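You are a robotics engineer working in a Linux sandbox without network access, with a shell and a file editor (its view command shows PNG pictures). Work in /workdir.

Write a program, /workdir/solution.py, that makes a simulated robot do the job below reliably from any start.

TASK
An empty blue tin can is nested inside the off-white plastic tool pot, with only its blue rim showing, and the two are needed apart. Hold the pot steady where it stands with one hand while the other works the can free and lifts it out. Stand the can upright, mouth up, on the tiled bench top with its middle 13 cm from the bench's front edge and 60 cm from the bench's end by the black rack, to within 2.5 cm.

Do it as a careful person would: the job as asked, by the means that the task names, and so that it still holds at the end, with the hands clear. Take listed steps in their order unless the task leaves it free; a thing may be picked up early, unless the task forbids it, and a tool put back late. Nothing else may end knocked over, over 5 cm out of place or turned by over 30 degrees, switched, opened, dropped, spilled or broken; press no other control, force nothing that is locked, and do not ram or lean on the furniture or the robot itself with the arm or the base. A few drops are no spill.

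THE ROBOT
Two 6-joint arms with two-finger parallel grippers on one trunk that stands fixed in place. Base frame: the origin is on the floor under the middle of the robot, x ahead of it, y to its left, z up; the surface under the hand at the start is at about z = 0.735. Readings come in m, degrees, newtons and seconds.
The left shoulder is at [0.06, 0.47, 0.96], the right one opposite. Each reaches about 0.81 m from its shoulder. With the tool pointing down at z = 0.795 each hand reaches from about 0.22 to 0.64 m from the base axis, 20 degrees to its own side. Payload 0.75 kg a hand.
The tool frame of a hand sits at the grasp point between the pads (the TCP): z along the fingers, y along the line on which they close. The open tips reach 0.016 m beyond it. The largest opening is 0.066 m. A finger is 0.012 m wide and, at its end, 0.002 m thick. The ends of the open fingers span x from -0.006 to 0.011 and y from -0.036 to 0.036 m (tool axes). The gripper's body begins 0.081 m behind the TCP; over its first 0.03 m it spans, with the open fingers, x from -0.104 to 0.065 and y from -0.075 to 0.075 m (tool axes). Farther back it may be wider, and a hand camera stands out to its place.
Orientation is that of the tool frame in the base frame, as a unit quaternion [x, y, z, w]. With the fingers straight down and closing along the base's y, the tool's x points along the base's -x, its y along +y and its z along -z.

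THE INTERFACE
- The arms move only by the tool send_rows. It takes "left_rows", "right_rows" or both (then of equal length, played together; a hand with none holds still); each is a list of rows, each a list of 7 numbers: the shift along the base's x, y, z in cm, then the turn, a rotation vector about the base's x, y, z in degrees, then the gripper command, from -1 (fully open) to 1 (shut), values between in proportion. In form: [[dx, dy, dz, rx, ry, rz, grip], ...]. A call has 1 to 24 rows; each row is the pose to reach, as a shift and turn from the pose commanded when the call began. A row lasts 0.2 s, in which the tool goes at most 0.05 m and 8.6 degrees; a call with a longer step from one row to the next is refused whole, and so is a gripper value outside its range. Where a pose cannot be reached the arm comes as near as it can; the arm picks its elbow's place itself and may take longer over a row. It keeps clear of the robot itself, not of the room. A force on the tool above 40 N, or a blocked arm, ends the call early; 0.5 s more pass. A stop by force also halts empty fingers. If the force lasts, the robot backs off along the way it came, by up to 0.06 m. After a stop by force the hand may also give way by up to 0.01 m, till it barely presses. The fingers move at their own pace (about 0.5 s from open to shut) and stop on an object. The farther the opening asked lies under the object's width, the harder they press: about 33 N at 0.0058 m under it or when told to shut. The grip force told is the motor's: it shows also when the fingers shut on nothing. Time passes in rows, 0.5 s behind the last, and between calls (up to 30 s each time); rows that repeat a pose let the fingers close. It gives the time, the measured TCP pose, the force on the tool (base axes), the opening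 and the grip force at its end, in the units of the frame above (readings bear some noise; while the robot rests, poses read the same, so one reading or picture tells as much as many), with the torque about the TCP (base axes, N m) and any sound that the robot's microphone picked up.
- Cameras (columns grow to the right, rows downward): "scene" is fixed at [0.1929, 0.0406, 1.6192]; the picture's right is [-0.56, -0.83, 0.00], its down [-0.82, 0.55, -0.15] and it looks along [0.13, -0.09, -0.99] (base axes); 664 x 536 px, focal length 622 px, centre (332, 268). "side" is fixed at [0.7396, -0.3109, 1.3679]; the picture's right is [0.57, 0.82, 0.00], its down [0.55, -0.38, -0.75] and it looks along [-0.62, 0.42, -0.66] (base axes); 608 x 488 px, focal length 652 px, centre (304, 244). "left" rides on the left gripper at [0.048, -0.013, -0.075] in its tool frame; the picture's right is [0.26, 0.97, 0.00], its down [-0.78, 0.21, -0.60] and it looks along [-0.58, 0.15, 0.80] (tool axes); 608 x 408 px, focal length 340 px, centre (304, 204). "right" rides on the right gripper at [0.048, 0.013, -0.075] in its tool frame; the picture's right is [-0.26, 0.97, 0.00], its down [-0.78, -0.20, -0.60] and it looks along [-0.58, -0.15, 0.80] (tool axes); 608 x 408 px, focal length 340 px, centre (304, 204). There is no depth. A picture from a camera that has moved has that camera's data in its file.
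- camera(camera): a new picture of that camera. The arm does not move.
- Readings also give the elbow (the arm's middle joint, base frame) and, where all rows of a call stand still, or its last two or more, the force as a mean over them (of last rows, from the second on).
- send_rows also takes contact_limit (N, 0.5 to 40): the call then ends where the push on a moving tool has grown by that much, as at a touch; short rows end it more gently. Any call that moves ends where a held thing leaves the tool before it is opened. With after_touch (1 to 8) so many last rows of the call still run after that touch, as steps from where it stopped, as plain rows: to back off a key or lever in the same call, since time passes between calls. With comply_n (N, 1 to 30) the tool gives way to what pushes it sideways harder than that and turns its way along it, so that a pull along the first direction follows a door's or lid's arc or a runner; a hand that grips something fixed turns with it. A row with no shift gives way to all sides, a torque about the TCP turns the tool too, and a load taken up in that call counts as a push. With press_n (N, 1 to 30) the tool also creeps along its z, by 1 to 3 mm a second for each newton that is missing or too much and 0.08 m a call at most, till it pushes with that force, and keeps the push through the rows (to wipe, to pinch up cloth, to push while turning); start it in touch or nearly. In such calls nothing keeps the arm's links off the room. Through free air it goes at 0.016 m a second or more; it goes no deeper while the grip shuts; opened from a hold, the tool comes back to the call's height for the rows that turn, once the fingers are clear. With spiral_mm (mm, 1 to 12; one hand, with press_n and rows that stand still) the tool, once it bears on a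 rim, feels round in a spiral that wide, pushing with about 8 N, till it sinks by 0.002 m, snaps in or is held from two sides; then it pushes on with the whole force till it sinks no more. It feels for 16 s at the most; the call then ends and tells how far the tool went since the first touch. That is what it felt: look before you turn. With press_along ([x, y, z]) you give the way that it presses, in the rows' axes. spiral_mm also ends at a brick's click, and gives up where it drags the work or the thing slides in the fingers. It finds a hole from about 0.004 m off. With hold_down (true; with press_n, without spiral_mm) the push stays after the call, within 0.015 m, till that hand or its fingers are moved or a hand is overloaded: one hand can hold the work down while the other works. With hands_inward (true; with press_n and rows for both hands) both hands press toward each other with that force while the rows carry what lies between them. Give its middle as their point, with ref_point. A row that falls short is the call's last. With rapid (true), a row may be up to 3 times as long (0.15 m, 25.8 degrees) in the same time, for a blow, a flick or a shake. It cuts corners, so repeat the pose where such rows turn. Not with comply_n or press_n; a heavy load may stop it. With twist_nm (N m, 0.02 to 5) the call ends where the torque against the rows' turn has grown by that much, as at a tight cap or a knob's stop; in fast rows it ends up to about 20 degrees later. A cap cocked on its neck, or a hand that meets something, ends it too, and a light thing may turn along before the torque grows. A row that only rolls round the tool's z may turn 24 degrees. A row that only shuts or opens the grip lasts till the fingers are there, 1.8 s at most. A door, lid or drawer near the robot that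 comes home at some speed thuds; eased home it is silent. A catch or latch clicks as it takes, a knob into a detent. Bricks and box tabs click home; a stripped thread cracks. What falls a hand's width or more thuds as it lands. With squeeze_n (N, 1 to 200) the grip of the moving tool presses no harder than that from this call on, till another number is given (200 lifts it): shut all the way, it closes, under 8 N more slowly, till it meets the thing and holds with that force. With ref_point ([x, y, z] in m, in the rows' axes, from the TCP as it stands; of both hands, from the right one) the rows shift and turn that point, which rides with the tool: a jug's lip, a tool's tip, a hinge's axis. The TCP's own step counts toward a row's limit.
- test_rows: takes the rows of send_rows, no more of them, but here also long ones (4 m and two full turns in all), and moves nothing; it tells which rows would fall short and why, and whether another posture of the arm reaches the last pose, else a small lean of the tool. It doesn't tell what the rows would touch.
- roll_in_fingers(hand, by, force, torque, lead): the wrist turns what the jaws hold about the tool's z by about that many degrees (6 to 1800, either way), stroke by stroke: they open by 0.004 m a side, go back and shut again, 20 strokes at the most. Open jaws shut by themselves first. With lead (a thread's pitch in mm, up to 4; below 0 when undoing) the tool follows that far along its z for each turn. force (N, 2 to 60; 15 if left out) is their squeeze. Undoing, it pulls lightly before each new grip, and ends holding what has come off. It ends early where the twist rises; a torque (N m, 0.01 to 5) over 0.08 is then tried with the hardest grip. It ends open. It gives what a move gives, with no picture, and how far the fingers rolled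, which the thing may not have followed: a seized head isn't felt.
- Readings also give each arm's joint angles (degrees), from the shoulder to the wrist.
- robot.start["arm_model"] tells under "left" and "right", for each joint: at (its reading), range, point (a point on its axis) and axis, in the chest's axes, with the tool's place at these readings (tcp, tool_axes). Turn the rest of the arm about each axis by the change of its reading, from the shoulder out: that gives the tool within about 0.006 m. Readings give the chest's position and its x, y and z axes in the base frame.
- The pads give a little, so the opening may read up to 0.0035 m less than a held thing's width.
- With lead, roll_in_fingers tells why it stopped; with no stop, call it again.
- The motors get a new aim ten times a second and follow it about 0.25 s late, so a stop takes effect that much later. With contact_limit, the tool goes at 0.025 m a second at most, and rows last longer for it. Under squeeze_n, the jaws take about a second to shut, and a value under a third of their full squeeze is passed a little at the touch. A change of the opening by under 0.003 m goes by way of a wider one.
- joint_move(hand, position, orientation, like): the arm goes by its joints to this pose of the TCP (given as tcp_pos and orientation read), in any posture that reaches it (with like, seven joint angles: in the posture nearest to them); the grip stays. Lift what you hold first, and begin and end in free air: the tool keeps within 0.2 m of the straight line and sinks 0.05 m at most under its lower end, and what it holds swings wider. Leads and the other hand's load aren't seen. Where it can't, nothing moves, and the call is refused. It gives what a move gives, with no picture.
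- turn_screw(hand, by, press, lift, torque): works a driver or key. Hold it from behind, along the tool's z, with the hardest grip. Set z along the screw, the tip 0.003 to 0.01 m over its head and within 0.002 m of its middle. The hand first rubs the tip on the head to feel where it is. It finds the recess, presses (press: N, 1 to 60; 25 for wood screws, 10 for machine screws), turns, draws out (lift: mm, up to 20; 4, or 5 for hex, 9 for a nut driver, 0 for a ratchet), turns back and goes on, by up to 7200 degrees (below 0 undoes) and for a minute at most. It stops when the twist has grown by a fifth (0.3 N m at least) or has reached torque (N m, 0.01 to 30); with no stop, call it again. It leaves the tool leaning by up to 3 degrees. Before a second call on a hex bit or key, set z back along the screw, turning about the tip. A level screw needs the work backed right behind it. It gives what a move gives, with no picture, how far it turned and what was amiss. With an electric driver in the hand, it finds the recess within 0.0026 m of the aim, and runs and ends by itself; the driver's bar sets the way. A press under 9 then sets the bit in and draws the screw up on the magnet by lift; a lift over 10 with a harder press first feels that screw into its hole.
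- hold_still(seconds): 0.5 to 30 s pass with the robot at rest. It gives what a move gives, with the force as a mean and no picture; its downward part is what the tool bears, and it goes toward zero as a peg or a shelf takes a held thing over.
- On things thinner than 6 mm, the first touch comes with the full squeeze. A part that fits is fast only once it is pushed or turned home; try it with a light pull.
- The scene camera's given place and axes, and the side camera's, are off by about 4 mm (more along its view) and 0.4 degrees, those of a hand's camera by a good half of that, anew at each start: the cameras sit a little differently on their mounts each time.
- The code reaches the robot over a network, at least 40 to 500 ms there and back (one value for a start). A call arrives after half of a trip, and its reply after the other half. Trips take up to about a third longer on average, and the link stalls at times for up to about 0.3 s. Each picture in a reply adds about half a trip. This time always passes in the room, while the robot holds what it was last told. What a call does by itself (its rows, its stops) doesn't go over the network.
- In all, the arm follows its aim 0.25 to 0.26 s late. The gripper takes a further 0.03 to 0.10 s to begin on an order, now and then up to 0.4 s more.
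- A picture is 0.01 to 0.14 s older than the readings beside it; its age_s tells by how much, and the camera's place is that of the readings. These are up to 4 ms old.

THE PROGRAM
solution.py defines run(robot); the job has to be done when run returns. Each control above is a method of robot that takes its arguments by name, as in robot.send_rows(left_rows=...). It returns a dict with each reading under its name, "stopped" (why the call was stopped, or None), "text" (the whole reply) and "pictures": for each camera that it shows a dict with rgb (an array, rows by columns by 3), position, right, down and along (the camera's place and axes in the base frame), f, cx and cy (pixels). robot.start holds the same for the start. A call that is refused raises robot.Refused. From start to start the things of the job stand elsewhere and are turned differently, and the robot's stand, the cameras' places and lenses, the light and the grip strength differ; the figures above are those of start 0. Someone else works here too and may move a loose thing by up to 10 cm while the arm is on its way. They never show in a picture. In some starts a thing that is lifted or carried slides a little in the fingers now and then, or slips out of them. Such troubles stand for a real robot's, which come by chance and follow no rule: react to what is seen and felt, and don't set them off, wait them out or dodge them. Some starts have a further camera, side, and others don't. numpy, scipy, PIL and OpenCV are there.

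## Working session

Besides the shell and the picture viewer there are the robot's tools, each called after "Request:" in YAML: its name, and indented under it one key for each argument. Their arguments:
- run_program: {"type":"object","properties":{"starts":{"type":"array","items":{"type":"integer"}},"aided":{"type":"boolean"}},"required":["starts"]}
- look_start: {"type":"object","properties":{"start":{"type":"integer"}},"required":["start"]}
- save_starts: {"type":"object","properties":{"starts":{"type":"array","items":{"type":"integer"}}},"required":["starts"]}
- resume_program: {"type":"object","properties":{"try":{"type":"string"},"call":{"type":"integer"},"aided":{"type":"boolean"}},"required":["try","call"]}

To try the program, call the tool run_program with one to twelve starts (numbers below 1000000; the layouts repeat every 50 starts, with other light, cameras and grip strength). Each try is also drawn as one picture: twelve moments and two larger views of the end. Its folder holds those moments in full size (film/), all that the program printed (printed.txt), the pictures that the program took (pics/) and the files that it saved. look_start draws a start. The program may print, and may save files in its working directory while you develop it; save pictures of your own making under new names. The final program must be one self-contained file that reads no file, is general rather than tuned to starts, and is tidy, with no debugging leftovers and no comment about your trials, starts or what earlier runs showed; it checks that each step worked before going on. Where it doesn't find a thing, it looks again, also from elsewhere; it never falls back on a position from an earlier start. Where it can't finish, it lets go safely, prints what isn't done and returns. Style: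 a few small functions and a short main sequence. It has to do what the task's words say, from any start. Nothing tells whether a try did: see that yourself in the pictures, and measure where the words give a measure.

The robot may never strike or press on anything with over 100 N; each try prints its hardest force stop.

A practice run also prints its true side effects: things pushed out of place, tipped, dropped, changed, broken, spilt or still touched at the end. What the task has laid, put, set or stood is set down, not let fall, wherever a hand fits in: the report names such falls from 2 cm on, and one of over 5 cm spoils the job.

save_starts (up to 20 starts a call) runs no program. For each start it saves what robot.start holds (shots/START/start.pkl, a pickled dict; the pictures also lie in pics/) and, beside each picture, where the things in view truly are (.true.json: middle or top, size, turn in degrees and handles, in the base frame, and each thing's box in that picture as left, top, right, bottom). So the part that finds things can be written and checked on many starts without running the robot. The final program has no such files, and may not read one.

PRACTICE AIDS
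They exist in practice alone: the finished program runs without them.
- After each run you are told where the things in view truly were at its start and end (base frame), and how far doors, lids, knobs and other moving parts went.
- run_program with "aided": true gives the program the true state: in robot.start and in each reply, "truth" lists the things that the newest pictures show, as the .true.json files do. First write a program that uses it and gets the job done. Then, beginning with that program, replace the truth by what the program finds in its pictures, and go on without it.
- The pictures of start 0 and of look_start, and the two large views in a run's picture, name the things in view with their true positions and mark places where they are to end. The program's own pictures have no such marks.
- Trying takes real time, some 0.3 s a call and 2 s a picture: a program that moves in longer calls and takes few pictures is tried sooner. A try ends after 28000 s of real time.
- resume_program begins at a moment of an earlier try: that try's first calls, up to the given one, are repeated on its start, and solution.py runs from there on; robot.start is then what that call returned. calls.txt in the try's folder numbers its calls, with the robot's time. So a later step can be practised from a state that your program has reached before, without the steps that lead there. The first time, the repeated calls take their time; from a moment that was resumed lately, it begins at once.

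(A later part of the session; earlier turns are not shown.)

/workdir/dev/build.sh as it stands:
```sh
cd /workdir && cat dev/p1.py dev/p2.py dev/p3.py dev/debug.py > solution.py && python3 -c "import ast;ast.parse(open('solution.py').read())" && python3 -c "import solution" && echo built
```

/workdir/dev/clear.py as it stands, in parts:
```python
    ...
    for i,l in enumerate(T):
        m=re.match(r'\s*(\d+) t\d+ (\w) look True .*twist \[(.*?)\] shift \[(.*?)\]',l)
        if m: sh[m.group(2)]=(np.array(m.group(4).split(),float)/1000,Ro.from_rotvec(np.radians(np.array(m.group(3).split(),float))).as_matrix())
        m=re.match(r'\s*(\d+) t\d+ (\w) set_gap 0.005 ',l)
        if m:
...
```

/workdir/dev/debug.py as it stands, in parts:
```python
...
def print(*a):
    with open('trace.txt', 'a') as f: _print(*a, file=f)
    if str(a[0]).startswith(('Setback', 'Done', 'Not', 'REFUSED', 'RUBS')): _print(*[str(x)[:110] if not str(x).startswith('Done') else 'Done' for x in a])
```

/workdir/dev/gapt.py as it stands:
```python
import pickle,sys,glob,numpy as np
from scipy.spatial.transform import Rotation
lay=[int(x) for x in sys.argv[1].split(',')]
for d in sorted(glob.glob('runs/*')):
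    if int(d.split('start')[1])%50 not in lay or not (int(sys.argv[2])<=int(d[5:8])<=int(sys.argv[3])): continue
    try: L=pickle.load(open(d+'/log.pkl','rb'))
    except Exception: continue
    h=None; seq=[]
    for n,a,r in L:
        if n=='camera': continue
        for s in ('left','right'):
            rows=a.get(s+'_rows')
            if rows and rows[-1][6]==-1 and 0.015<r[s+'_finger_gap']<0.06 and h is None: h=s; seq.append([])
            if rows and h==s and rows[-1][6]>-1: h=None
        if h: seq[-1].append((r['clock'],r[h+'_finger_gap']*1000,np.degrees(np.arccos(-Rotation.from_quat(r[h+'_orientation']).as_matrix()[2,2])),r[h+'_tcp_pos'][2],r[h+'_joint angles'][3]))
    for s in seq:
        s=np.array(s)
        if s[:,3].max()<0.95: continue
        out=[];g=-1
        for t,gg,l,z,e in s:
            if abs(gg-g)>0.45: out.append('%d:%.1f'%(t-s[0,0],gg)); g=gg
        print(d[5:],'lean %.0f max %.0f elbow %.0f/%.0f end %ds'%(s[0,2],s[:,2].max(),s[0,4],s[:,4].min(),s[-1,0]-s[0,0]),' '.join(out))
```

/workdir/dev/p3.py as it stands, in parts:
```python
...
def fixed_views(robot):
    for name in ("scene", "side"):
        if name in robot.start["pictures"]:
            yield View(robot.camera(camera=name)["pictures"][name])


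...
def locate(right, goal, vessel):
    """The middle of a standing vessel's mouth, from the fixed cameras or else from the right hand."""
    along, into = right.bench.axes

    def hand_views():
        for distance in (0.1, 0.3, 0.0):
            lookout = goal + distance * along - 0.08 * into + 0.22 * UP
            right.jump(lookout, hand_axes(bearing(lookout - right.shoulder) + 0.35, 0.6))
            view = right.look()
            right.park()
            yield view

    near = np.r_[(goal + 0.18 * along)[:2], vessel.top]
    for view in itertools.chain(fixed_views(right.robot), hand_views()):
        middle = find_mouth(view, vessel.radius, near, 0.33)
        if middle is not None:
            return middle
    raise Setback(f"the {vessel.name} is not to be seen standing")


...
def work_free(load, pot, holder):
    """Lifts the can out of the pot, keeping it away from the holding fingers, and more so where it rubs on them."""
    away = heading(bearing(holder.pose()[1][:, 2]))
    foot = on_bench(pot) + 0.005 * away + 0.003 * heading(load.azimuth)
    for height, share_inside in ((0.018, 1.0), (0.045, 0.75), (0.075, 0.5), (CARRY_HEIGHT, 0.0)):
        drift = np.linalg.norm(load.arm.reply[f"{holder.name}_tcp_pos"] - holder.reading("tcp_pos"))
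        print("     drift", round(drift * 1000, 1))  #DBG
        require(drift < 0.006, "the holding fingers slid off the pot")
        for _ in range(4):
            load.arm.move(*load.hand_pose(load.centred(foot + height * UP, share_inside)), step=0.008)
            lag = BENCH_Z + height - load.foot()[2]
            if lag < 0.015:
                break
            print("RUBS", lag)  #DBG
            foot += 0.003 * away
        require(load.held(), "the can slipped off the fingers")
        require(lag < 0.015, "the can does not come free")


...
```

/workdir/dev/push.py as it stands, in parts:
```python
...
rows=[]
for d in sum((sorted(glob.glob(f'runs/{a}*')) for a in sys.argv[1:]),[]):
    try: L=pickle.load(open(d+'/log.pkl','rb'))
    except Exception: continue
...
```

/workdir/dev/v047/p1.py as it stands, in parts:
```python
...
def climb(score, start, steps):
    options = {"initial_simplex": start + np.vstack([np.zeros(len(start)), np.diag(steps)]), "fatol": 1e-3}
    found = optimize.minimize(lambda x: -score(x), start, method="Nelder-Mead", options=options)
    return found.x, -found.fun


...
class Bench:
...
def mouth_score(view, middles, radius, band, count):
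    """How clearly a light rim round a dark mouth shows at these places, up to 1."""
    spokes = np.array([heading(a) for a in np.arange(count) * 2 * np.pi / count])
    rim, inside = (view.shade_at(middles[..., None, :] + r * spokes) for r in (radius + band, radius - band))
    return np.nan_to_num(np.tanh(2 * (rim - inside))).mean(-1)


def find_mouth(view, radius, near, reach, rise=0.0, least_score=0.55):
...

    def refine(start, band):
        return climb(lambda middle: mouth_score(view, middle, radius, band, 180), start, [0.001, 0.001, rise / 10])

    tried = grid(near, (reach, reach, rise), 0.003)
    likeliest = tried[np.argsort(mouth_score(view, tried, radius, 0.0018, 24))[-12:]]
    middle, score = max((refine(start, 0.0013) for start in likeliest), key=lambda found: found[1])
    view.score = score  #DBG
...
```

Request:
run_program:
  starts: [35,135,185,235,385,435,29,379,494,344,303,353]
  aided: true

```text
start 35: the program ran to its end; ended at 143 s after 69 calls; force stops 0; side effects: none; picture: runs/048_start35/film.png
truly, at the start (base frame, m): white tool pot middle [0.557, 0.02, 0.798], turned -45.0 degrees; blue tool can middle [0.561, 0.016, 0.794], turned -45.0 degrees; tiled bench top top [0.849, -0.354, 0.735], turned -45.0 degrees; green carrier bag middle [0.616, 0.244, 0.762]; brown scrap board middle [0.615, 0.276, 0.746], turned -70.0 degrees; yellow scrap board middle [0.686, 0.231, 0.758], turned -13.0 degrees; key scrap board middle [0.686, 0.198, 0.746], turned -35.0 degrees
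truly, at the end (base frame, m): white tool pot middle [0.56, 0.023, 0.798], turned -40.0 degrees; blue tool can middle [0.393, 0.105, 0.79], turned -41.0 degrees
RUBS 0.015216815679977569
Done

start 135: the program ran to its end; ended at 116 s after 66 calls; force stops 0; side effects: none; picture: runs/048_start135/film.png
truly, at the start (base frame, m): white tool pot middle [0.557, 0.02, 0.798], turned -45.0 degrees; blue tool can middle [0.561, 0.016, 0.794], turned -45.0 degrees; tiled bench top top [0.849, -0.354, 0.735], turned -45.0 degrees; green carrier bag middle [0.616, 0.244, 0.762]; brown scrap board middle [0.615, 0.276, 0.746], turned -70.0 degrees; yellow scrap board middle [0.686, 0.231, 0.758], turned -13.0 degrees; key scrap board middle [0.686, 0.198, 0.746], turned -35.0 degrees
truly, at the end (base frame, m): white tool pot middle [0.559, 0.026, 0.798], turned -41.0 degrees; blue tool can middle [0.391, 0.106, 0.79], turned -42.0 degrees; tiled bench top top [0.849, -0.354, 0.735], turned -45.0 degrees; white woven sack middle [0.656, 0.635, 0.846], turned -45.0 degrees
truly, parts that move: long nose pliers handle turns from 0 (shut) to 32 (open) degrees: 0 at the start, 0 to 0 on the way, 0 at the end; cooker power key slides from 0 (shut) to 2 (open) mm: -0 at the start, -0 to -0 on the way, -0 at the end; cooker more key slides from 0 (shut) to 1 (open) mm: -0 at the start, -0 to -0 on the way, -0 at the end; cooker fry key slides from 0 (shut) to 1 (open) mm: -0 at the start, -0 to -0 on the way, -0 at the end; cooker timer key slides from 0 (shut) to 1 (open) mm: -0 at the start, -0 to -0 on the way, -0 at the end
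Done

start 185: the program ran to its end; ended at 226 s after 116 calls; force stops 0; side effects: none; picture: runs/048_start185/film.png
truly, at the start (base frame, m): white tool pot middle [0.557, 0.02, 0.798], turned -45.0 degrees; blue tool can middle [0.561, 0.016, 0.794], turned -45.0 degrees; tiled bench top top [0.849, -0.354, 0.735], turned -45.0 degrees; green carrier bag middle [0.616, 0.244, 0.762]; brown scrap board middle [0.615, 0.276, 0.746], turned -70.0 degrees; yellow scrap board middle [0.686, 0.231, 0.758], turned -13.0 degrees; key scrap board middle [0.686, 0.198, 0.746], turned -35.0 degrees; stored circuit board middle [0.745, 0.401, 0.755], turned -48.0 degrees; stored circuit board middle [0.783, 0.43, 0.818], turned -42.0 degrees
truly, at the end (base frame, m): white tool pot middle [0.56, 0.023, 0.798], turned -45.0 degrees; blue tool can middle [0.391, 0.108, 0.79], turned -40.0 degrees; white woven sack middle [0.656, 0.635, 0.846], turned -45.0 degrees
Setback: the fingers have no good hold of the can
Done

start 235: the program ran to its end; ended at 137 s after 75 calls; force stops 0; side effects: none; picture: runs/048_start235/film.png
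truly, at the start (base frame, m): white tool pot middle [0.557, 0.02, 0.798], turned -45.0 degrees; blue tool can middle [0.561, 0.016, 0.794], turned -45.0 degrees; tiled bench top top [0.849, -0.354, 0.735], turned -45.0 degrees; green carrier bag middle [0.616, 0.244, 0.762]
truly, at the end (base frame, m): white tool pot middle [0.561, 0.025, 0.798], turned -41.0 degrees; blue tool can middle [0.391, 0.106, 0.79], turned -42.0 degrees; tiled bench top top [0.849, -0.354, 0.735], turned -45.0 degrees; white woven sack middle [0.656, 0.635, 0.846], turned -45.0 degrees
truly, parts that move: long nose pliers handle turns from 0 (shut) to 32 (open) degrees: 0 at the start, 0 to 0 on the way, 0 at the end; cooker power key slides from 0 (shut) to 2 (open) mm: -0 at the start, -0 to -0 on the way, -0 at the end
Done

start 385: the program ran to its end; ended at 166 s after 79 calls; force stops 0; side effects: none; picture: runs/048_start385/film.png
truly, at the start (base frame, m): white tool pot middle [0.557, 0.02, 0.798], turned -45.0 degrees; blue tool can middle [0.561, 0.016, 0.794], turned -45.0 degrees; tiled bench top top [0.849, -0.354, 0.735], turned -45.0 degrees; green carrier bag middle [0.616, 0.244, 0.762]; brown scrap board middle [0.615, 0.276, 0.746], turned -70.0 degrees; yellow scrap board middle [0.686, 0.231, 0.758], turned -13.0 degrees; key scrap board middle [0.686, 0.198, 0.746], turned -35.0 degrees; cooker less key middle [0.763, 0.397, 0.895], slid to -0.0 (shut 0.0, open 0.001); cooker more key middle [0.78, 0.379, 0.895], slid to -0.0 (shut 0.0, open 0.001); cooker rice key middle [0.797, 0.362, 0.895], slid to -0.0 (shut 0.0, open 0.001); cooker timer key middle [0.782, 0.401, 0.895], slid to -0.0 (shut 0.0, open 0.001); cooker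 soup key middle [0.799, 0.384, 0.895], slid to -0.0 (shut 0.0, open 0.001); stored circuit board middle [0.745, 0.401, 0.755], turned -48.0 degrees
truly, at the end (base frame, m): white tool pot middle [0.559, 0.023, 0.798], turned -42.0 degrees; blue tool can middle [0.39, 0.105, 0.79], turned -45.0 degrees; white woven sack middle [0.656, 0.635, 0.846], turned -45.0 degrees
truly, parts that move: cooker less key slides from 0 (shut) to 1 (open) mm: -0 at the start, -0 to -0 on the way, -0 at the end; cooker more key slides from 0 (shut) to 1 (open) mm: -0 at the start, -0 to -0 on the way, -0 at the end; cooker rice key slides from 0 (shut) to 1 (open) mm: -0 at the start, -0 to -0 on the way, -0 at the end; cooker timer key slides from 0 (shut) to 1 (open) mm: -0 at the start, -0 to -0 on the way, -0 at the end; cooker soup key slides from 0 (shut) to 1 (open) mm: -0 at the start, -0 to -0 on the way, -0 at the end
Done

start 435: the program ran to its end; ended at 136 s after 74 calls; force stops 0; side effects: none; picture: runs/048_start435/film.png
truly, at the start (base frame, m): white tool pot middle [0.557, 0.02, 0.798], turned -45.0 degrees; blue tool can middle [0.561, 0.016, 0.794], turned -45.0 degrees; tiled bench top top [0.849, -0.354, 0.735], turned -45.0 degrees; green carrier bag middle [0.616, 0.244, 0.762]; brown scrap board middle [0.615, 0.276, 0.746], turned -70.0 degrees
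truly, at the end (base frame, m): white tool pot middle [0.562, 0.023, 0.798], turned -44.0 degrees; blue tool can middle [0.391, 0.11, 0.79], turned -45.0 degrees; white woven sack middle [0.656, 0.635, 0.846], turned -45.0 degrees
truly, parts that move: long nose pliers handle turns from 0 (shut) to 32 (open) degrees: 0 at the start, 0 to 0 on the way, 0 at the end
Done

start 29: the program ran to its end; ended at 132 s after 68 calls; force stops 0; side effects: none; picture: runs/048_start29/film.png
truly, at the start (base frame, m): white tool pot middle [0.57, -0.038, 0.798], turned -45.0 degrees; blue tool can middle [0.573, -0.041, 0.794], turned -45.0 degrees; tiled bench top top [0.884, -0.389, 0.735], turned -45.0 degrees; green carrier bag middle [0.651, 0.209, 0.762]; brown scrap board middle [0.651, 0.241, 0.746], turned -70.0 degrees
truly, at the end (base frame, m): white tool pot middle [0.571, -0.041, 0.798], turned -45.0 degrees; blue tool can middle [0.425, 0.069, 0.79], turned -39.0 degrees
Done

start 379: the program ran to its end; ended at 122 s after 67 calls; force stops 0; side effects: none; picture: runs/048_start379/film.png
truly, at the start (base frame, m): white tool pot middle [0.57, -0.038, 0.798], turned -45.0 degrees; blue tool can middle [0.573, -0.041, 0.794], turned -45.0 degrees; tiled bench top top [0.884, -0.389, 0.735], turned -45.0 degrees; green carrier bag middle [0.651, 0.209, 0.762]; brown scrap board middle [0.651, 0.241, 0.746], turned -70.0 degrees
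truly, at the end (base frame, m): white tool pot middle [0.57, -0.038, 0.798], turned -45.0 degrees; blue tool can middle [0.428, 0.073, 0.79], turned -34.0 degrees
Done

start 494: the program ran to its end; ended at 217 s after 119 calls; force stops 0; side effects: none; picture: runs/048_start494/film.png
truly, at the start (base frame, m): white tool pot middle [0.649, -0.168, 0.798], turned -45.0 degrees; blue tool can middle [0.653, -0.172, 0.794], turned -45.0 degrees; tiled bench top top [0.849, -0.354, 0.735], turned -45.0 degrees; green carrier bag middle [0.616, 0.244, 0.762]; brown scrap board middle [0.615, 0.276, 0.746], turned -70.0 degrees; key scrap board middle [0.686, 0.198, 0.746], turned -35.0 degrees; yellow scrap board middle [0.686, 0.231, 0.758], turned -13.0 degrees
truly, at the end (base frame, m): white tool pot middle [0.646, -0.176, 0.798], turned -50.0 degrees; blue tool can middle [0.392, 0.102, 0.79], turned -21.0 degrees; tiled bench top top [0.849, -0.354, 0.735], turned -45.0 degrees
truly, parts that move: power strip switch turns from -12 (shut) to 12 (open) degrees: 12 at the start, 12 to 12 on the way, 12 at the end
Done

start 344: the program ran to its end; ended at 222 s after 117 calls; force stops 0; side effects: none; picture: runs/048_start344/film.png
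truly, at the start (base frame, m): white tool pot middle [0.649, -0.168, 0.798], turned -45.0 degrees; blue tool can middle [0.653, -0.172, 0.794], turned -45.0 degrees; tiled bench top top [0.849, -0.354, 0.735], turned -45.0 degrees; green carrier bag middle [0.616, 0.244, 0.762]; brown scrap board middle [0.615, 0.276, 0.746], turned -70.0 degrees; key scrap board middle [0.686, 0.198, 0.746], turned -35.0 degrees; yellow scrap board middle [0.686, 0.231, 0.758], turned -13.0 degrees
truly, at the end (base frame, m): white tool pot middle [0.648, -0.174, 0.798], turned -39.0 degrees; blue tool can middle [0.396, 0.113, 0.79], turned -24.0 degrees; tiled bench top top [0.849, -0.354, 0.735], turned -45.0 degrees
truly, parts that move: long nose pliers handle turns from 0 (shut) to 32 (open) degrees: 0 at the start, 0 to 0 on the way, 0 at the end
Done

start 303: the program ran to its end; ended at 221 s after 121 calls; force stops 1, the hardest at 40 N; side effects: none; picture: runs/048_start303/film.png
truly, at the start (base frame, m): white tool pot middle [0.613, -0.132, 0.798], turned -45.0 degrees; blue tool can middle [0.617, -0.136, 0.794], turned -45.0 degrees; tiled bench top top [0.849, -0.353, 0.735], turned -45.0 degrees; green carrier bag middle [0.616, 0.244, 0.762]; brown scrap board middle [0.615, 0.276, 0.746], turned -70.0 degrees; key scrap board middle [0.686, 0.198, 0.746], turned -35.0 degrees; yellow scrap board middle [0.686, 0.231, 0.758], turned -13.0 degrees
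truly, at the end (base frame, m): white tool pot middle [0.618, -0.134, 0.798], turned -48.0 degrees; blue tool can middle [0.391, 0.102, 0.79], turned -34.0 degrees; tiled bench top top [0.849, -0.353, 0.735], turned -45.0 degrees; white woven sack middle [0.656, 0.635, 0.846], turned -45.0 degrees
RUBS 0.015255825024210856
Done

start 353: the program ran to its end; ended at 149 s after 74 calls; force stops 0; side effects: none; picture: runs/048_start353/film.png
truly, at the start (base frame, m): white tool pot middle [0.613, -0.132, 0.798], turned -45.0 degrees; blue tool can middle [0.617, -0.136, 0.794], turned -45.0 degrees; green carrier bag middle [0.616, 0.244, 0.762]; brown scrap board middle [0.615, 0.276, 0.746], turned -70.0 degrees; key scrap board middle [0.686, 0.198, 0.746], turned -35.0 degrees; yellow scrap board middle [0.686, 0.231, 0.758], turned -13.0 degrees
truly, at the end (base frame, m): white tool pot middle [0.612, -0.133, 0.798], turned -47.0 degrees; blue tool can middle [0.391, 0.104, 0.79], turned -27.0 degrees; tiled bench top top [0.849, -0.354, 0.735], turned -45.0 degrees; white woven sack middle [0.656, 0.635, 0.846], turned -45.0 degrees
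truly, parts that move: long nose pliers handle turns from 0 (shut) to 32 (open) degrees: 0 at the start, 0 to 0 on the way, 0 at the end; red clip jaw turns from 0 (shut) to 28 (open) degrees: -0 at the start, -0 to -0 on the way, -0 at the end
Done
```

```bash
cd /workdir; python3 dev/gapt.py 35,29,44,3,28 48 48; python3 dev/push.py 048 -v; grep -h drift runs/048*/trace.txt | awk '{printf "%s ",$2}'; echo; grep -B7 -A8 'Setback' runs/048_start185/trace.txt | grep -v mouth | cut -c1-215; grep -h STOP runs/048*/trace.txt
```

```text
048_start135 lean 35 max 44 elbow 46/46 end 38s 0:35.2 3:39.2 31:39.8
048_start185 lean 34 max 45 elbow 42/42 end 44s 0:39.4 18:40.0 42:40.5
048_start235 lean 36 max 45 elbow 45/45 end 41s 0:35.3 3:39.4 10:40.0
048_start29 lean 38 max 45 elbow 53/53 end 40s 0:39.3 5:39.9
048_start303 lean 30 max 39 elbow 49/49 end 46s 0:29.5 3:38.0 16:38.5 34:39.0
048_start344 lean 33 max 42 elbow 51/51 end 40s 0:26.9 3:30.2 5:30.7 7:31.2 10:32.4 31:32.9
048_start35 lean 34 max 44 elbow 40/40 end 47s 0:35.5 4:39.5 10:40.0 39:40.5 45:41.3
048_start353 lean 25 max 37 elbow 42/42 end 48s 0:31.9 3:33.1 6:34.6 30:35.3
048_start379 lean 37 max 45 elbow 51/51 end 38s 0:39.4 5:39.9
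048_start385 lean 35 max 45 elbow 44/44 end 44s 0:35.4 3:39.2 35:39.7
048_start435 lean 36 max 45 elbow 44/44 end 40s 0:34.8 3:39.0 27:39.8
048_start494 lean 33 max 40 elbow 55/54 end 39s 0:30.4 3:31.2 19:31.8 27:32.3
held 25 048_start353 r vessel 2 pot 0 hand fwd 1.8 up 0.2 gap 31.9 33.1 34.6
held 30 048_start303 r vessel 3 pot 1 hand fwd 0.8 up 1.0 gap 29.5 38.0 38.0
held 33 048_start344 r vessel 0 pot 1 hand fwd 1.0 up 2.3 gap 26.9 30.2 31.2
held 33 048_start494 r vessel 2 pot 2 hand fwd 1.9 up 2.2 gap 30.4 31.2 31.3
held 34 048_start35 l vessel 5 pot 4 hand fwd 1.7 up 10.9 gap 35.5 39.5 39.8
held 34 048_start185 l vessel 5 pot 2 hand fwd -2.0 up 0.6 gap 39.4 39.6 39.6
held 35 048_start385 l vessel 4 pot 2 hand fwd 1.0 up 4.9 gap 35.4 39.2 39.2
held 35 048_start135 l vessel 2 pot -0 hand fwd 1.6 up 9.2 gap 35.2 39.2 39.2
held 36 048_start435 l vessel 5 pot 4 hand fwd 0.0 up 4.9 gap 34.8 39.0 39.2
held 36 048_start235 l vessel 4 pot 3 hand fwd 1.3 up 7.6 gap 35.3 39.4 39.4
held 37 048_start379 r vessel 7 pot 0 hand fwd 1.4 up 3.1 gap 39.4 39.8 39.9
held 38 048_start29 r vessel 7 pot -0 hand fwd 4.1 up 5.9 gap 39.3 39.6 39.9
nest 29 048_start303 r vessel 7 pot 1 hand fwd 1.9 up 0.9 gap 32.5 37.0 37.0
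nest 37 048_start344 r vessel 5 pot 0 hand fwd 0.5 up 0.5 gap 33.1 37.9 38.9
nest 37 048_start494 r vessel 9 pot 3 hand fwd 0.6 up -0.1 gap 39.3 39.4 39.4
pot 32 048_start303 r vessel 7 pot 7 hand fwd 2.5 up 4.3 gap 46.5 56.5 56.8
pot 33 048_start494 r vessel 1 pot 1 hand fwd 1.0 up 0.9 gap 40.0 49.5 51.4
pot 36 048_start344 r vessel 3 pot 3 hand fwd 1.3 up 1.1 gap 33.8 34.1 34.1
1.7 2.8 2.2 2.3 2.2 3.0 2.9 2.8 2.1 1.7 2.4 2.4 1.6 1.9 1.9 2.0 1.0 1.0 1.0 1.0 0.5 0.5 0.5 0.5 2.2 1.7 2.8 2.9 0.7 0.8 1.0 1.0 0.2 0.2 0.2 0.2 0.8 1.9 0.8 1.2 2.4 4.8 2.2 2.3 2.7 2.7 2.7 2.7 
 43 t72 L look True q 0.99 30718 twist [-2.  -0.5  1.2] shift [-0.7 -0.9 -1.3]
 43 t72 L find pot [0.5584 0.0201 0.859 ] score 0.95 moved [-1.3 -7.7 -1. ]
 44 t78 L set_gap 0.005 at [0.555  0.0358 0.9815] F [-19.   14.2  -3.9] gap 0.0053 | pot [0.558, 0.02, 0.798] y-45.0 t0; can [0.561, 0.017, 0.794] y-45.0 t0;
 45 t80 L move [0.5583 0.0245 0.9493] err [ 1.3  1.6 -3.2] [0.5 0.7 0.3] F [-0.8  2.3  4.9] gap 0.0053 | pot [0.558, 0.02, 0.798] y-45.0 t0; can [0.561, 0.017, 0.794] y-45.0 t0;
 46 t82 L move [0.5619 0.0176 0.9183] err [ 0.   1.5 -0.9] [ 0.4 -0.  -0.2] F [ 1.9 -0.8  6.2] gap 0.0053 | pot [0.558, 0.02, 0.798] y-45.0 t0; can [0.561, 0.017, 0.794] y-45.0 t0;
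 47 t84 L set_gap 0.066 at [0.5613 0.0185 0.9173] F [-8.1  5.5 -2. ] gap 0.0656 | pot [0.558, 0.02, 0.798] y-45.0 t0; can [0.561, 0.017, 0.794] y-45.0 t0;
Setback: the fingers have no good hold of the can
 48 t85 L set_gap 0.01 at [0.561  0.0189 0.9171] F [-10.2   8.2  -3.1] gap 0.009 | pot [0.558, 0.02, 0.798] y-45.0 t0; can [0.561, 0.017, 0.794] y-45.0 t0;
 49 t87 L move [0.561  0.0189 0.9291] err [ 0.8 -1.2  2.3] [-0.2 -0.2 -0.2] F [13.5 -9.4 -0.1] gap 0.009 | pot [0.558, 0.02, 0.798] y-45.0 t0; can [0.561, 0.017, 0.794] y-45.0 t0;
 50 t90 L move [0.5445 0.0506 1.0253] err [-0.1  0.4 -8.2] [ 0.6  0.5 -0.1] F [ 2.1 -1.1 -7.3] gap 0.009 | pot [0.558, 0.02, 0.798] y-45.0 t0; can [0.561, 0.017, 0.794] y-45.0 t0;
 51 t92 L set_gap 0.066 at [0.5442 0.0505 1.0177] F [ 5.9 -4.7  3.9] gap 0.066 | pot [0.558, 0.02, 0.798] y-45.0 t0; can [0.561, 0.017, 0.794] y-45.0 t0;
 52 t94 L jump [0.3399 0.47   1.0898] err [ 1.9 -2.1  2.8] q [  0.4 -14.9   0.   99.7   0.1  94.5  90.2] lean 0
 53 t96 R move [ 0.5122 -0.0037  0.8783] err [ 0.7 -0.2  0.1] [ 0.   0.1 -0.1] F [  9.5  11.9 -11.5] gap 0.0 | pot [0.558, 0.02, 0.798] y-45.0 t0; can [0.561, 0.017, 0.794] y-45.0 t0;
 54 t99 R move [ 0.4635 -0.0318  0.9473] err [-0.3  0.3  3.2] [ 0.5 -0.2 -0.2] F [11.2 12.6 -7.2] gap 0.0 | pot [0.558, 0.02, 0.798] y-45.0 t0; can [0.561, 0.017, 0.794] y-45.0 t0;
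 55 t101 R set_gap 0.066 at [ 0.4627 -0.0306  0.9515] F [3.4 5.2 1. ] gap 0.0656 | pot [0.558, 0.02, 0.798] y-45.0 t0; can [0.561, 0.017, 0.794] y-45.0 t0;
STOP stopped in row 3 (right hand): the force on the tool passed its limit at 40 N (the reading [ 28.4  49.7   0.   54.6  19.9  50.2 148.9] 0.038
```

```bash
cd /workdir; grep -n -B22 'Setback' runs/048_start185/trace.txt | head -18 | cut -c1-215; python3 - <<'E'
import glob,re,numpy as np
rows=[]
for d in sorted(glob.glob('runs/0[34]*')):
    try: T=open(d+'/trace.txt').read()
    except Exception: continue
    for m in re.finditer(r'(\d+) t\d+ (\w) find (\w+) \[(.*?)\] score (\S+) moved \[(.*?)\]',T):
        p=np.array(m.group(4).split(),float); rows.append((abs(p[2]-(0.86 if m.group(3)=='pot' else 0.845)),d[5:],m.group(1),m.group(3),p,m.group(5),m.group(6)))
print(len(rows))
for r in sorted(rows,key=lambda r:-r[0])[:25]: print('%.1f'%(r[0]*1000),*r[1:])
E
```

```text
45- 35 t61 R move [ 0.5125 -0.007   0.8647] err [0.  0.8 0.2] [-0.2 -0.3  0.1] F [ -8.  -13.9   6.4] gap 0.0 | pot [0.557, 0.02, 0.798] y-45.0 t0; can [0.561, 0.017, 0.794] y-45.0 t0;
46- 36 t63 R move [ 0.5125 -0.007   0.8607] err [-0.4  2.7  4.2] [ 0.4 -0.6  0.6] F [-4.1 -5.2  8.4] gap 0.0 | pot [0.557, 0.021, 0.798] y-46.0 t0; can [0.561, 0.017, 0.794] y-46.0 t0;
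47- 37 t65 R move [ 0.5125 -0.007   0.8567] err [-0.4  2.7  8.2] [ 0.1 -0.7  0.6] F [0.1 0.9 8.8] gap 0.0 | pot [0.557, 0.02, 0.798] y-45.0 t0; can [0.561, 0.017, 0.794] y-45.0 t0;
48- 38 t65 R look True q 0.97 11347 twist [ 1.3  0.6 -0.7] shift [ 2.6 -1.3 -1.2]
49-     mouth 0.0435 [0.5542 0.0187 0.8643] score 0.79
50- 38 t65 R find pot [0.5542 0.0187 0.8643] score 0.79 moved [0.3 1.2 0.6]
51-PRESS -1.0
52- 39 t69 L jump [0.5491 0.0349 0.9784] err [-1.5  3.8  9.1] q [ 37.   40.4   0.   50.1  17.8  56.4 148.7] lean 37
53- 40 t69 L look True q 0.99 30372 twist [-2.  -0.4  1.2] shift [-0.2 -1.1 -1. ]
54-     mouth 0.031 [0.5575 0.0292 0.9208] score 0.96
55- 40 t69 L find can [0.5575 0.0292 0.9208] score 0.96 moved [-2.  14.2 71.4]
56- 41 t72 L move [0.5544 0.0352 0.9868] err [ 0.1  0.1 -5.4] [ 0.1  0.1 -0.1] F [-24.   17.   -6.3] gap 0.066 | pot [0.557, 0.02, 0.798] y-45.0 t0; can [0.561, 0.017, 0.794] y-45.0 t0;
57- 42 t72 L look True q 0.99 30675 twist [-2.  -0.5  1.2] shift [-0.7 -0.8 -1.2]
58-     mouth 0.031 [0.5597 0.0278 0.9193] score 0.96
59- 42 t72 L find can [0.5597 0.0278 0.9193] score 0.96 moved [ 2.3 -1.4 -1.5]
60- 43 t72 L look True q 0.99 30718 twist [-2.  -0.5  1.2] shift [-0.7 -0.9 -1.3]
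61-     mouth 0.0435 [0.5584 0.0201 0.859 ] score 0.95
62- 43 t72 L find pot [0.5584 0.0201 0.859 ] score 0.95 moved [-1.3 -7.7 -1. ]
1476
75.8 048_start185 40 can [0.5575 0.0292 0.9208] 0.96 -2.  14.2 71.4
74.3 048_start185 42 can [0.5597 0.0278 0.9193] 0.96  2.3 -1.4 -1.5
5.6 045_start385 31 pot [0.555  0.0185 0.8656] 0.83 0.6 1.7 5.8
5.6 047_start385 37 pot [0.5548 0.0185 0.8656] 0.82 0.2 1.  0.3
5.4 047_start385 31 pot [0.5546 0.0175 0.8654] 0.84 0.8 1.8 5.5
5.2 046_start85 37 pot [0.5607 0.0222 0.8652] 0.80 -0.7 -0.4  0.8
5.0 045_start485 37 pot [0.5501 0.0208 0.865 ] 0.82 -0.5  0.6  1.4
4.9 043_start485 37 pot [0.5497 0.0197 0.8649] 0.81 -0.1 -0.1  2.3
4.8 042_start435 77 pot [0.5761 0.0243 0.8648] 0.80 1. 4. 5.
4.7 048_start385 31 pot [0.5551 0.0182 0.8647] 0.84 1.3 1.7 4.6
4.6 035_start301 20 pot [ 0.436  -0.0343  0.8554] 0.98  0.1 -2.5 -4.6
4.6 036_start301 20 pot [ 0.4358 -0.0336  0.8554] 0.98 -0.1 -1.9 -4.6
4.5 046_start85 31 pot [0.5614 0.0226 0.8645] 0.79 -1.7  0.4  5. 
4.5 038_start301 20 pot [ 0.4358 -0.0331  0.8555] 0.98 -0.1 -1.4 -4.5
4.3 034_start301 20 pot [ 0.4358 -0.0337  0.8557] 0.98 -0.1 -2.  -4.3
4.3 042_start479 20 pot [ 0.5684 -0.0381  0.8557] 0.99 -0.7 -3.3 -4.3
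4.3 048_start185 38 pot [0.5542 0.0187 0.8643] 0.79 0.3 1.2 0.6
4.2 042_start435 85 pot [0.5761 0.0237 0.8642] 0.80  0.  -0.7 -0.6
4.2 042_start435 93 pot [0.5762 0.0242 0.8642] 0.82  0.1  0.6 -0. 
4.2 044_start303 57 pot [ 0.6048 -0.1093  0.8642] 0.61 -1.  -0.5  3.6
4.0 046_start385 37 pot [0.5561 0.0178 0.864 ] 0.83 0.8 0.7 1.6
3.9 035_start369 47 can [ 0.4147 -0.0473  0.8489] 0.95 0.3 0.5 2.5
3.9 046_start135 31 pot [0.5637 0.0168 0.8639] 0.81 0.5 1.3 4.2
3.8 045_start303 58 pot [ 0.5997 -0.1138  0.8638] 0.80 -1.4 -2.2  3.3
3.7 034_start303 58 pot [ 0.6081 -0.1292  0.8637] 0.61 -1.3 -1.   2.7
```

```bash
cd /workdir; cp dev/v047/p3.py dev/p3.py; python3 - <<'E'
p=open('dev/p1.py').read()
old='''    def refine(start, band):
        return climb(lambda middle: mouth_score(view, middle, radius, band, 180), start, [0.001, 0.001, rise / 10])
'''
new='''    def refine(start, band):
        def score(middle):  # a wider or narrower mouth would fit as well, at a wrong height
            return mouth_score(view, middle, radius, band, 180) - (abs(middle[2] - near[2]) > rise + 0.005)

        return climb(score, start, [0.001, 0.001, rise / 10])
'''
assert old in p
open('dev/p1.py','w').write(p.replace(old,new))
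E
sh dev/build.sh; cat > dev/t20.py <<'E'
import pickle,re,glob,sys,numpy as np
src=lambda f:re.sub(r'.*#DBG\n','',open(f).read())
N={}; exec(src('dev/p1.py'),N); O={}; exec(src('dev/v047/p1.py'),O)
from scipy.spatial.transform import Rotation as Ro
worst=[]
for d in sum((sorted(glob.glob(f'runs/{a}*')) for a in sys.argv[1:]),[]):
    L=pickle.load(open(d+'/log.pkl','rb')); T=open(d+'/trace.txt').read()
    for m in re.finditer(r'(\d+) t\d+ (\w) look True .*twist \[(.*?)\] shift \[(.*?)\]\n.*mouth.*\n.* find (\w+) \[(.*?)\] score (\S+) moved \[(.*?)\]',T):
        n=int(m.group(1)); nm={'L':'left','R':'right'}[m.group(2)]
        pic=L[n-1][2]['pictures'][nm]; prev=[x[2] for x in L[:n] if nm+'_tcp_pos' in x[2]][-1]; tcp=np.array(prev[nm+'_tcp_pos'])
        V=lambda s:np.array(s.split(),float)
        tw=Ro.from_rotvec(np.radians(V(m.group(3)))).as_matrix(); v=N['View'](pic)
        v.place,v.axes=tcp+V(m.group(4))/1000+tw@(v.place-tcp),tw@v.axes
        near=V(m.group(6))-V(m.group(8))/1000; r=0.031 if m.group(5)=='can' else 0.0435
        if near[2]>0.9: continue
        reach=0.1 if d.endswith('start185') and n==40 else 0.02
        a=N['find_mouth'](v,r,near,reach,0.012); b=O['find_mouth'](v,r,near,reach,0.012)
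        worst.append((9 if a is None or b is None else np.linalg.norm(a-b),d,n,a,b))
print(len(worst))
for w in sorted(worst,key=lambda w:-w[0])[:4]: print(w)
E
python3 dev/t20.py 048
```

```text
built
112
(np.float64(0.0), 'runs/048_start135', 20, array([0.56365433, 0.01519465, 0.86020921]), array([0.56365433, 0.01519465, 0.86020921]))
(np.float64(0.0), 'runs/048_start135', 22, array([0.56302114, 0.01492099, 0.86010312]), array([0.56302114, 0.01492099, 0.86010312]))
(np.float64(0.0), 'runs/048_start135', 24, array([0.56242296, 0.01487419, 0.86023501]), array([0.56242296, 0.01487419, 0.86023501]))
(np.float64(0.0), 'runs/048_start135', 31, array([0.56432932, 0.01658309, 0.86357234]), array([0.56432932, 0.01658309, 0.86357234]))
```

```bash
cd /workdir; cat > dev/t21.py <<'E'
import pickle,re,numpy as np
src=lambda f:re.sub(r'.*#DBG\n','',open(f).read())
N={}; exec(src('dev/p1.py'),N); O={}; exec(src('dev/v047/p1.py'),O)
from scipy.spatial.transform import Rotation as Ro
L=pickle.load(open('runs/048_start185/log.pkl','rb'))
pic=L[39][2]['pictures']['left']; tcp=np.array(L[38][2]['left_tcp_pos']); v=N['View'](pic)
tw=Ro.from_rotvec(np.radians([-2,-0.4,1.2])).as_matrix(); v.place,v.axes=tcp+np.array([-.2,-1.1,-1])/1000+tw@(v.place-tcp),tw@v.axes
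rng=np.random.default_rng(0); bad=[0,0]
for k in range(60):
    near=np.array([0.5595,0.015,0.8494])+rng.normal(0,0.0015,3)
    r=[M['find_mouth'](v,0.031,near,0.1,0.012) for M in (O,N)]
    for i in (0,1): bad[i]+= r[i] is None or abs(r[i][2]-0.846)>0.006
    if abs(r[0][2]-0.846)>0.006: print(r)
print(bad)
E
python3 dev/t21.py
```

```text
[np.int64(0), np.int64(0)]
```

```bash
cd /workdir; sed -i 's/range(60)/range(500)/' dev/t21.py; time python3 dev/t21.py
```

```text
[np.int64(0), np.int64(0)]
real	9m0.395s
user	8m32.904s
sys	0m22.662s
```

```bash
cd /workdir; mkdir -p dev/v049 && cp dev/p1.py dev/p2.py dev/p3.py dev/v049/; sh dev/final.sh; awk 'length>120' solution.py; grep -n '#' solution.py; grep -n 'print' solution.py; wc solution.py; python3 -m pyflakes solution.py 2>&1 | head; cp solution.py dev/final_049.py; cat dev/meas.py
```

```text
final built
18:FROM_FRONT, FROM_END = 0.13, 0.60  # the can's place, from the bench's edges
19:ORIGIN = np.array([0.45, 0.0, 0.0])  # of the bench's coordinates; any point ahead of the robot serves
20:TILE_STEPS = np.array([[0.08, 0.0], [0.04, 0.072]])  # the shifts under which the pattern repeats
21:TILE_CELLS = np.array([[1 / 0.04, 0.0], [1 / 0.08, 1 / 0.048]])  # from bench coordinates to tile counts
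24:HOLDING_REACH = 0.815  # from a shoulder to the farthest pot that its hand can hold
25:EASY_STRETCH = 0.562  # from a shoulder to its wrist, with the elbow still well bent
26:CARRY_HEIGHT = 0.16  # of the can's foot over the bench while it passes the pot
27:HANGING_SLANT = 0.06  # of a vessel on the leaning fingers
28:# Per joint, how far its aim must lead to make up for gravity and for friction; each arm refines this as it moves.
30:# The left hand's poses for finding the bench's end: along and into the bench from the shoulder, swing and lean.
83:# Seeing
248:        def score(middle):  # a wider or narrower mouth would fit as well, at a wrong height
269:# Moving
323:        self.shift, self.twist = np.zeros(3), np.eye(3)  # from the pose that is read to the true one
446:            has_sunk = heights[1] - heights[-1] > 0.004  # until then the joints' friction alone may hold it
539:# The steps of the job
712:    load.azimuth = bearing(spot - taker.shoulder) - taker.side * np.radians(10)  # as straight as the wrist can roll
715:        carry_over(load, [load.foot(), spot], spot)  # it may have caught on the pot: up again, and farther
755:        job.reach -= 0.02  # should this go wrong at long reach, the pot is brought nearer
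784:        print(f"Setback: {trouble}")
796:    print(f"Not done: {job.undone}." if job.undone else "Done: the can stands at its place, apart from the pot.")
  796  4434 36377 solution.py
python3.13: No module named pyflakes
"""python3 dev/meas.py start:x,y ... -> distance from the front edge and from the end, and the miss"""
import sys; sys.path.insert(0,'dev')
import numpy as np
from mosaic import frame
for a in sys.argv[1:]:
    s,p=a.split(':'); s=int(s); p=np.array(p.split(','),float); o,U,N=frame(s%50); g=o+0.2*U+0.115*N
    e=(p-g[:2])@np.array([U[:2],N[:2]]).T
    print(s,'goal',g[:2].round(3),'from end %.1f cm, from front %.1f cm, miss %.1f mm'%(60+100*e[0],13+100*e[1],1000*np.hypot(*e)))
```

Request:
run_program:
  starts: [630,641,652,663,674,685,696,707,718,729,744,758]

```text
start 630: the program ran to its end; ended at 142 s after 65 calls; force stops 0; side effects: none; picture: runs/049_start630/film.png
truly, at the start (base frame, m): white tool pot middle [0.401, -0.062, 0.798], turned -45.0 degrees; blue tool can middle [0.404, -0.065, 0.794], turned -45.0 degrees; tiled bench top top [0.778, -0.424, 0.735], turned -45.0 degrees; green carrier bag middle [0.545, 0.173, 0.762]; brown scrap board middle [0.545, 0.205, 0.746], turned -70.0 degrees; yellow scrap board middle [0.615, 0.16, 0.758], turned -13.0 degrees; key scrap board middle [0.615, 0.127, 0.746], turned -35.0 degrees; stored circuit board middle [0.674, 0.33, 0.755], turned -48.0 degrees; stored circuit board middle [0.712, 0.359, 0.818], turned -42.0 degrees; stored circuit board middle [0.764, 0.243, 0.754], turned -45.0 degrees; stored circuit board middle [0.802, 0.276, 0.816], turned -39.0 degrees
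truly, at the end (base frame, m): white tool pot middle [0.402, -0.064, 0.798], turned -44.0 degrees; blue tool can middle [0.32, 0.033, 0.79], turned -38.0 degrees
Done: the can stands at its place, apart from the pot.

start 641: the program ran to its end; ended at 141 s after 71 calls; force stops 0; side effects: none; picture: runs/049_start641/film.png
truly, at the start (base frame, m): white tool pot middle [0.54, -0.059, 0.798], turned -45.0 degrees; blue tool can middle [0.543, -0.062, 0.794], turned -45.0 degrees; tiled bench top top [0.849, -0.354, 0.735], turned -45.0 degrees; green carrier bag middle [0.616, 0.244, 0.762]; brown scrap board middle [0.615, 0.276, 0.746], turned -70.0 degrees; yellow scrap board middle [0.686, 0.231, 0.758], turned -13.0 degrees; key scrap board middle [0.686, 0.198, 0.746], turned -35.0 degrees
truly, at the end (base frame, m): white tool pot middle [0.544, -0.058, 0.798], turned -42.0 degrees; blue tool can middle [0.39, 0.1, 0.79], turned -34.0 degrees
Done: the can stands at its place, apart from the pot.

start 652: the program ran to its end; ended at 138 s after 75 calls; force stops 0; side effects: none; picture: runs/049_start652/film.png
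truly, at the start (base frame, m): white tool pot middle [0.523, -0.184, 0.798], turned -45.0 degrees; blue tool can middle [0.527, -0.187, 0.794], turned -45.0 degrees; tiled bench top top [0.778, -0.424, 0.735], turned -45.0 degrees; green carrier bag middle [0.545, 0.173, 0.762]; brown scrap board middle [0.545, 0.205, 0.746], turned -70.0 degrees; key scrap board middle [0.615, 0.127, 0.746], turned -35.0 degrees; yellow scrap board middle [0.615, 0.16, 0.758], turned -13.0 degrees; cooker less key middle [0.692, 0.326, 0.895], slid to -0.0 (shut 0.0, open 0.001); cooker more key middle [0.709, 0.309, 0.895], slid to -0.0 (shut 0.0, open 0.001); cooker rice key middle [0.727, 0.292, 0.895], slid to -0.0 (shut 0.0, open 0.001); cooker milk key middle [0.744, 0.275, 0.894], slid to -0.0 (shut 0.0, open 0.001); cooker lock key middle [0.761, 0.257, 0.894], slid to -0.0 (shut 0.0, open 0.001); cooker timer key middle [0.711, 0.331, 0.895], slid to -0.0 (shut 0.0, open 0.001); cooker soup key middle [0.728, 0.314, 0.895], slid to -0.0 (shut 0.0, open 0.001); cooker fry key middle [0.746, 0.296, 0.894], slid to -0.0 (shut 0.0, open 0.001); cooker boil key middle [0.763, 0.279, 0.894], slid to -0.0 (shut 0.0, open 0.001)
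truly, at the end (base frame, m): white tool pot middle [0.524, -0.185, 0.798], turned -45.0 degrees; blue tool can middle [0.323, 0.038, 0.79], turned -25.0 degrees; white woven sack middle [0.585, 0.564, 0.846], turned -45.0 degrees; cooker less key middle [0.692, 0.326, 0.895], slid to -0.0 (shut 0.0, open 0.001); cooker timer key middle [0.711, 0.331, 0.895], slid to -0.0 (shut 0.0, open 0.001)
truly, parts that move: cooker less key slides from 0 (shut) to 1 (open) mm: -0 at the start, -0 to -0 on the way, -0 at the end; cooker more key slides from 0 (shut) to 1 (open) mm: -0 at the start, -0 to -0 on the way, -0 at the end; cooker rice key slides from 0 (shut) to 1 (open) mm: -0 at the start, -0 to -0 on the way, -0 at the end; cooker milk key slides from 0 (shut) to 1 (open) mm: -0 at the start, -0 to -0 on the way, -0 at the end; cooker lock key slides from 0 (shut) to 1 (open) mm: -0 at the start, -0 to -0 on the way, -0 at the end; cooker timer key slides from 0 (shut) to 1 (open) mm: -0 at the start, -0 to -0 on the way, -0 at the end; cooker soup key slides from 0 (shut) to 1 (open) mm: -0 at the start, -0 to -0 on the way, -0 at the end; cooker fry key slides from 0 (shut) to 1 (open) mm: -0 at the start, -0 to -0 on the way, -0 at the end
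Done: the can stands at its place, apart from the pot.

start 663: the program ran to its end; ended at 140 s after 77 calls; force stops 0; side effects: none; picture: runs/049_start663/film.png
truly, at the start (base frame, m): white tool pot middle [0.464, -0.074, 0.798], turned -45.0 degrees; blue tool can middle [0.467, -0.077, 0.794], turned -45.0 degrees; tiled bench top top [0.849, -0.354, 0.735], turned -45.0 degrees; green carrier bag middle [0.616, 0.244, 0.762]; brown scrap board middle [0.615, 0.276, 0.746], turned -70.0 degrees; key scrap board middle [0.686, 0.198, 0.746], turned -35.0 degrees; yellow scrap board middle [0.686, 0.231, 0.758], turned -13.0 degrees
truly, at the end (base frame, m): white tool pot middle [0.466, -0.076, 0.798], turned -44.0 degrees; blue tool can middle [0.394, 0.105, 0.79], turned -39.0 degrees
Done: the can stands at its place, apart from the pot.

start 674: the program ran to its end; ended at 122 s after 67 calls; force stops 0; side effects: none; picture: runs/049_start674/film.png
truly, at the start (base frame, m): white tool pot middle [0.485, -0.075, 0.798], turned -45.0 degrees; blue tool can middle [0.489, -0.078, 0.794], turned -45.0 degrees; tiled bench top top [0.778, -0.354, 0.735], turned -45.0 degrees; green carrier bag middle [0.545, 0.244, 0.762]; brown scrap board middle [0.545, 0.276, 0.746], turned -70.0 degrees; yellow scrap board middle [0.615, 0.231, 0.758], turned -13.0 degrees; key scrap board middle [0.615, 0.198, 0.746], turned -35.0 degrees
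truly, at the end (base frame, m): white tool pot middle [0.486, -0.077, 0.798], turned -44.0 degrees; blue tool can middle [0.322, 0.106, 0.79], turned -32.0 degrees; white woven sack middle [0.585, 0.635, 0.846], turned -45.0 degrees; brown scrap board middle [0.545, 0.276, 0.746], turned -70.0 degrees
truly, parts that move: long nose pliers handle turns from 0 (shut) to 32 (open) degrees: 0 at the start, 0 to 0 on the way, 0 at the end
Done: the can stands at its place, apart from the pot.

start 685: the program ran to its end; ended at 154 s after 76 calls; force stops 0; side effects: none; picture: runs/049_start685/film.png
truly, at the start (base frame, m): white tool pot middle [0.557, 0.02, 0.798], turned -45.0 degrees; blue tool can middle [0.561, 0.016, 0.794], turned -45.0 degrees; tiled bench top top [0.849, -0.354, 0.735], turned -45.0 degrees; green carrier bag middle [0.616, 0.244, 0.762]; brown scrap board middle [0.615, 0.276, 0.746], turned -70.0 degrees
truly, at the end (base frame, m): white tool pot middle [0.561, 0.025, 0.798], turned -42.0 degrees; blue tool can middle [0.391, 0.103, 0.79], turned -43.0 degrees
Done: the can stands at its place, apart from the pot.

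start 696: the program ran to its end; ended at 152 s after 71 calls; force stops 0; side effects: none; picture: runs/049_start696/film.png
truly, at the start (base frame, m): white tool pot middle [0.312, -0.08, 0.798], turned -90.0 degrees; blue tool can middle [0.312, -0.085, 0.794], turned -90.0 degrees; tiled bench top top [0.4, -0.55, 0.735], turned -90.0 degrees; green carrier bag middle [0.658, 0.037, 0.762]; brown scrap board middle [0.68, 0.06, 0.746], turned -115.0 degrees; yellow scrap board middle [0.698, -0.022, 0.758], turned -58.0 degrees; key scrap board middle [0.675, -0.045, 0.746], turned -80.0 degrees
truly, at the end (base frame, m): white tool pot middle [0.312, -0.084, 0.798], turned -93.0 degrees; blue tool can middle [0.408, 0.094, 0.79], turned -101.0 degrees; tiled bench top top [0.4, -0.55, 0.735], turned -90.0 degrees; soldering gun plug middle [0.568, -0.625, 0.773], turned -99.0 degrees; power strip switch middle [0.599, -0.63, 0.765], turned to 12.0 degrees (shut -12.0, open 12.0)
truly, parts that move: power strip switch turns from -12 (shut) to 12 (open) degrees: 12 at the start, 12 to 12 on the way, 12 at the end
Done: the can stands at its place, apart from the pot.

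start 707: the program ran to its end; ended at 142 s after 67 calls; force stops 0; side effects: none; picture: runs/049_start707/film.png
truly, at the start (base frame, m): white tool pot middle [0.608, -0.127, 0.798], turned -45.0 degrees; blue tool can middle [0.612, -0.131, 0.794], turned -45.0 degrees; tiled bench top top [0.849, -0.354, 0.735], turned -45.0 degrees; green carrier bag middle [0.616, 0.244, 0.762]; brown scrap board middle [0.615, 0.276, 0.746], turned -70.0 degrees; key scrap board middle [0.686, 0.198, 0.746], turned -35.0 degrees; yellow scrap board middle [0.686, 0.231, 0.758], turned -13.0 degrees
truly, at the end (base frame, m): white tool pot middle [0.607, -0.128, 0.798], turned -46.0 degrees; blue tool can middle [0.396, 0.109, 0.79], turned -27.0 degrees; tiled bench top top [0.849, -0.354, 0.735], turned -45.0 degrees
Done: the can stands at its place, apart from the pot.

start 718: the program ran to its end; ended at 160 s after 73 calls; force stops 0; side effects: none; picture: runs/049_start718/film.png
truly, at the start (base frame, m): white tool pot middle [0.522, -0.016, 0.798], turned -45.0 degrees; blue tool can middle [0.525, -0.019, 0.794], turned -45.0 degrees; tiled bench top top [0.813, -0.389, 0.735], turned -45.0 degrees; green carrier bag middle [0.581, 0.209, 0.762]; brown scrap board middle [0.58, 0.24, 0.746], turned -70.0 degrees; yellow scrap board middle [0.651, 0.195, 0.758], turned -13.0 degrees; key scrap board middle [0.651, 0.163, 0.746], turned -35.0 degrees; stored circuit board middle [0.709, 0.366, 0.755], turned -48.0 degrees
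truly, at the end (base frame, m): white tool pot middle [0.524, -0.018, 0.798], turned -43.0 degrees; blue tool can middle [0.36, 0.07, 0.79], turned -38.0 degrees
truly, parts that move: long nose pliers handle turns from 0 (shut) to 32 (open) degrees: 0 at the start, 0 to 0 on the way, 0 at the end
Done: the can stands at its place, apart from the pot.

start 729: the program ran to its end; ended at 151 s after 75 calls; force stops 0; side effects: none; picture: runs/049_start729/film.png
truly, at the start (base frame, m): white tool pot middle [0.57, -0.038, 0.798], turned -45.0 degrees; blue tool can middle [0.573, -0.041, 0.794], turned -45.0 degrees; tiled bench top top [0.884, -0.389, 0.735], turned -45.0 degrees; green carrier bag middle [0.651, 0.209, 0.762]; brown scrap board middle [0.651, 0.241, 0.746], turned -70.0 degrees
truly, at the end (base frame, m): white tool pot middle [0.574, -0.044, 0.798], turned -51.0 degrees; blue tool can middle [0.425, 0.071, 0.79], turned -36.0 degrees
truly, parts that move: long nose pliers handle turns from 0 (shut) to 32 (open) degrees: 0 at the start, 0 to 0 on the way, 0 at the end
Done: the can stands at its place, apart from the pot.

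start 744: the program ran to its end; ended at 226 s after 117 calls; force stops 0; side effects: none; picture: runs/049_start744/film.png
truly, at the start (base frame, m): white tool pot middle [0.649, -0.168, 0.798], turned -45.0 degrees; blue tool can middle [0.653, -0.172, 0.794], turned -45.0 degrees; tiled bench top top [0.849, -0.354, 0.735], turned -45.0 degrees
truly, at the end (base frame, m): white tool pot middle [0.65, -0.171, 0.798], turned -47.0 degrees; blue tool can middle [0.391, 0.1, 0.79], turned -18.0 degrees; tiled bench top top [0.849, -0.354, 0.735], turned -45.0 degrees; white woven sack middle [0.656, 0.635, 0.846], turned -45.0 degrees
truly, parts that move: long nose pliers handle turns from 0 (shut) to 32 (open) degrees: 0 at the start, 0 to 0 on the way, 0 at the end
Done: the can stands at its place, apart from the pot.

start 758: the program ran to its end; ended at 132 s after 68 calls; force stops 0; side effects: none; picture: runs/049_start758/film.png
truly, at the start (base frame, m): white tool pot middle [0.525, -0.012, 0.798], turned -45.0 degrees; blue tool can middle [0.529, -0.016, 0.794], turned -45.0 degrees; tiled bench top top [0.813, -0.389, 0.735], turned -45.0 degrees; green carrier bag middle [0.581, 0.209, 0.762]; brown scrap board middle [0.58, 0.24, 0.746], turned -70.0 degrees; yellow scrap board middle [0.651, 0.195, 0.758], turned -13.0 degrees; key scrap board middle [0.651, 0.163, 0.746], turned -35.0 degrees
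truly, at the end (base frame, m): white tool pot middle [0.526, -0.013, 0.798], turned -44.0 degrees; blue tool can middle [0.36, 0.063, 0.79], turned -34.0 degrees; tiled bench top top [0.813, -0.389, 0.735], turned -45.0 degrees; white woven sack middle [0.621, 0.6, 0.846], turned -45.0 degrees
truly, parts that move: long nose pliers handle turns from 0 (shut) to 32 (open) degrees: 0 at the start, 0 to 0 on the way, 0 at the end
Done: the can stands at its place, apart from the pot.
```

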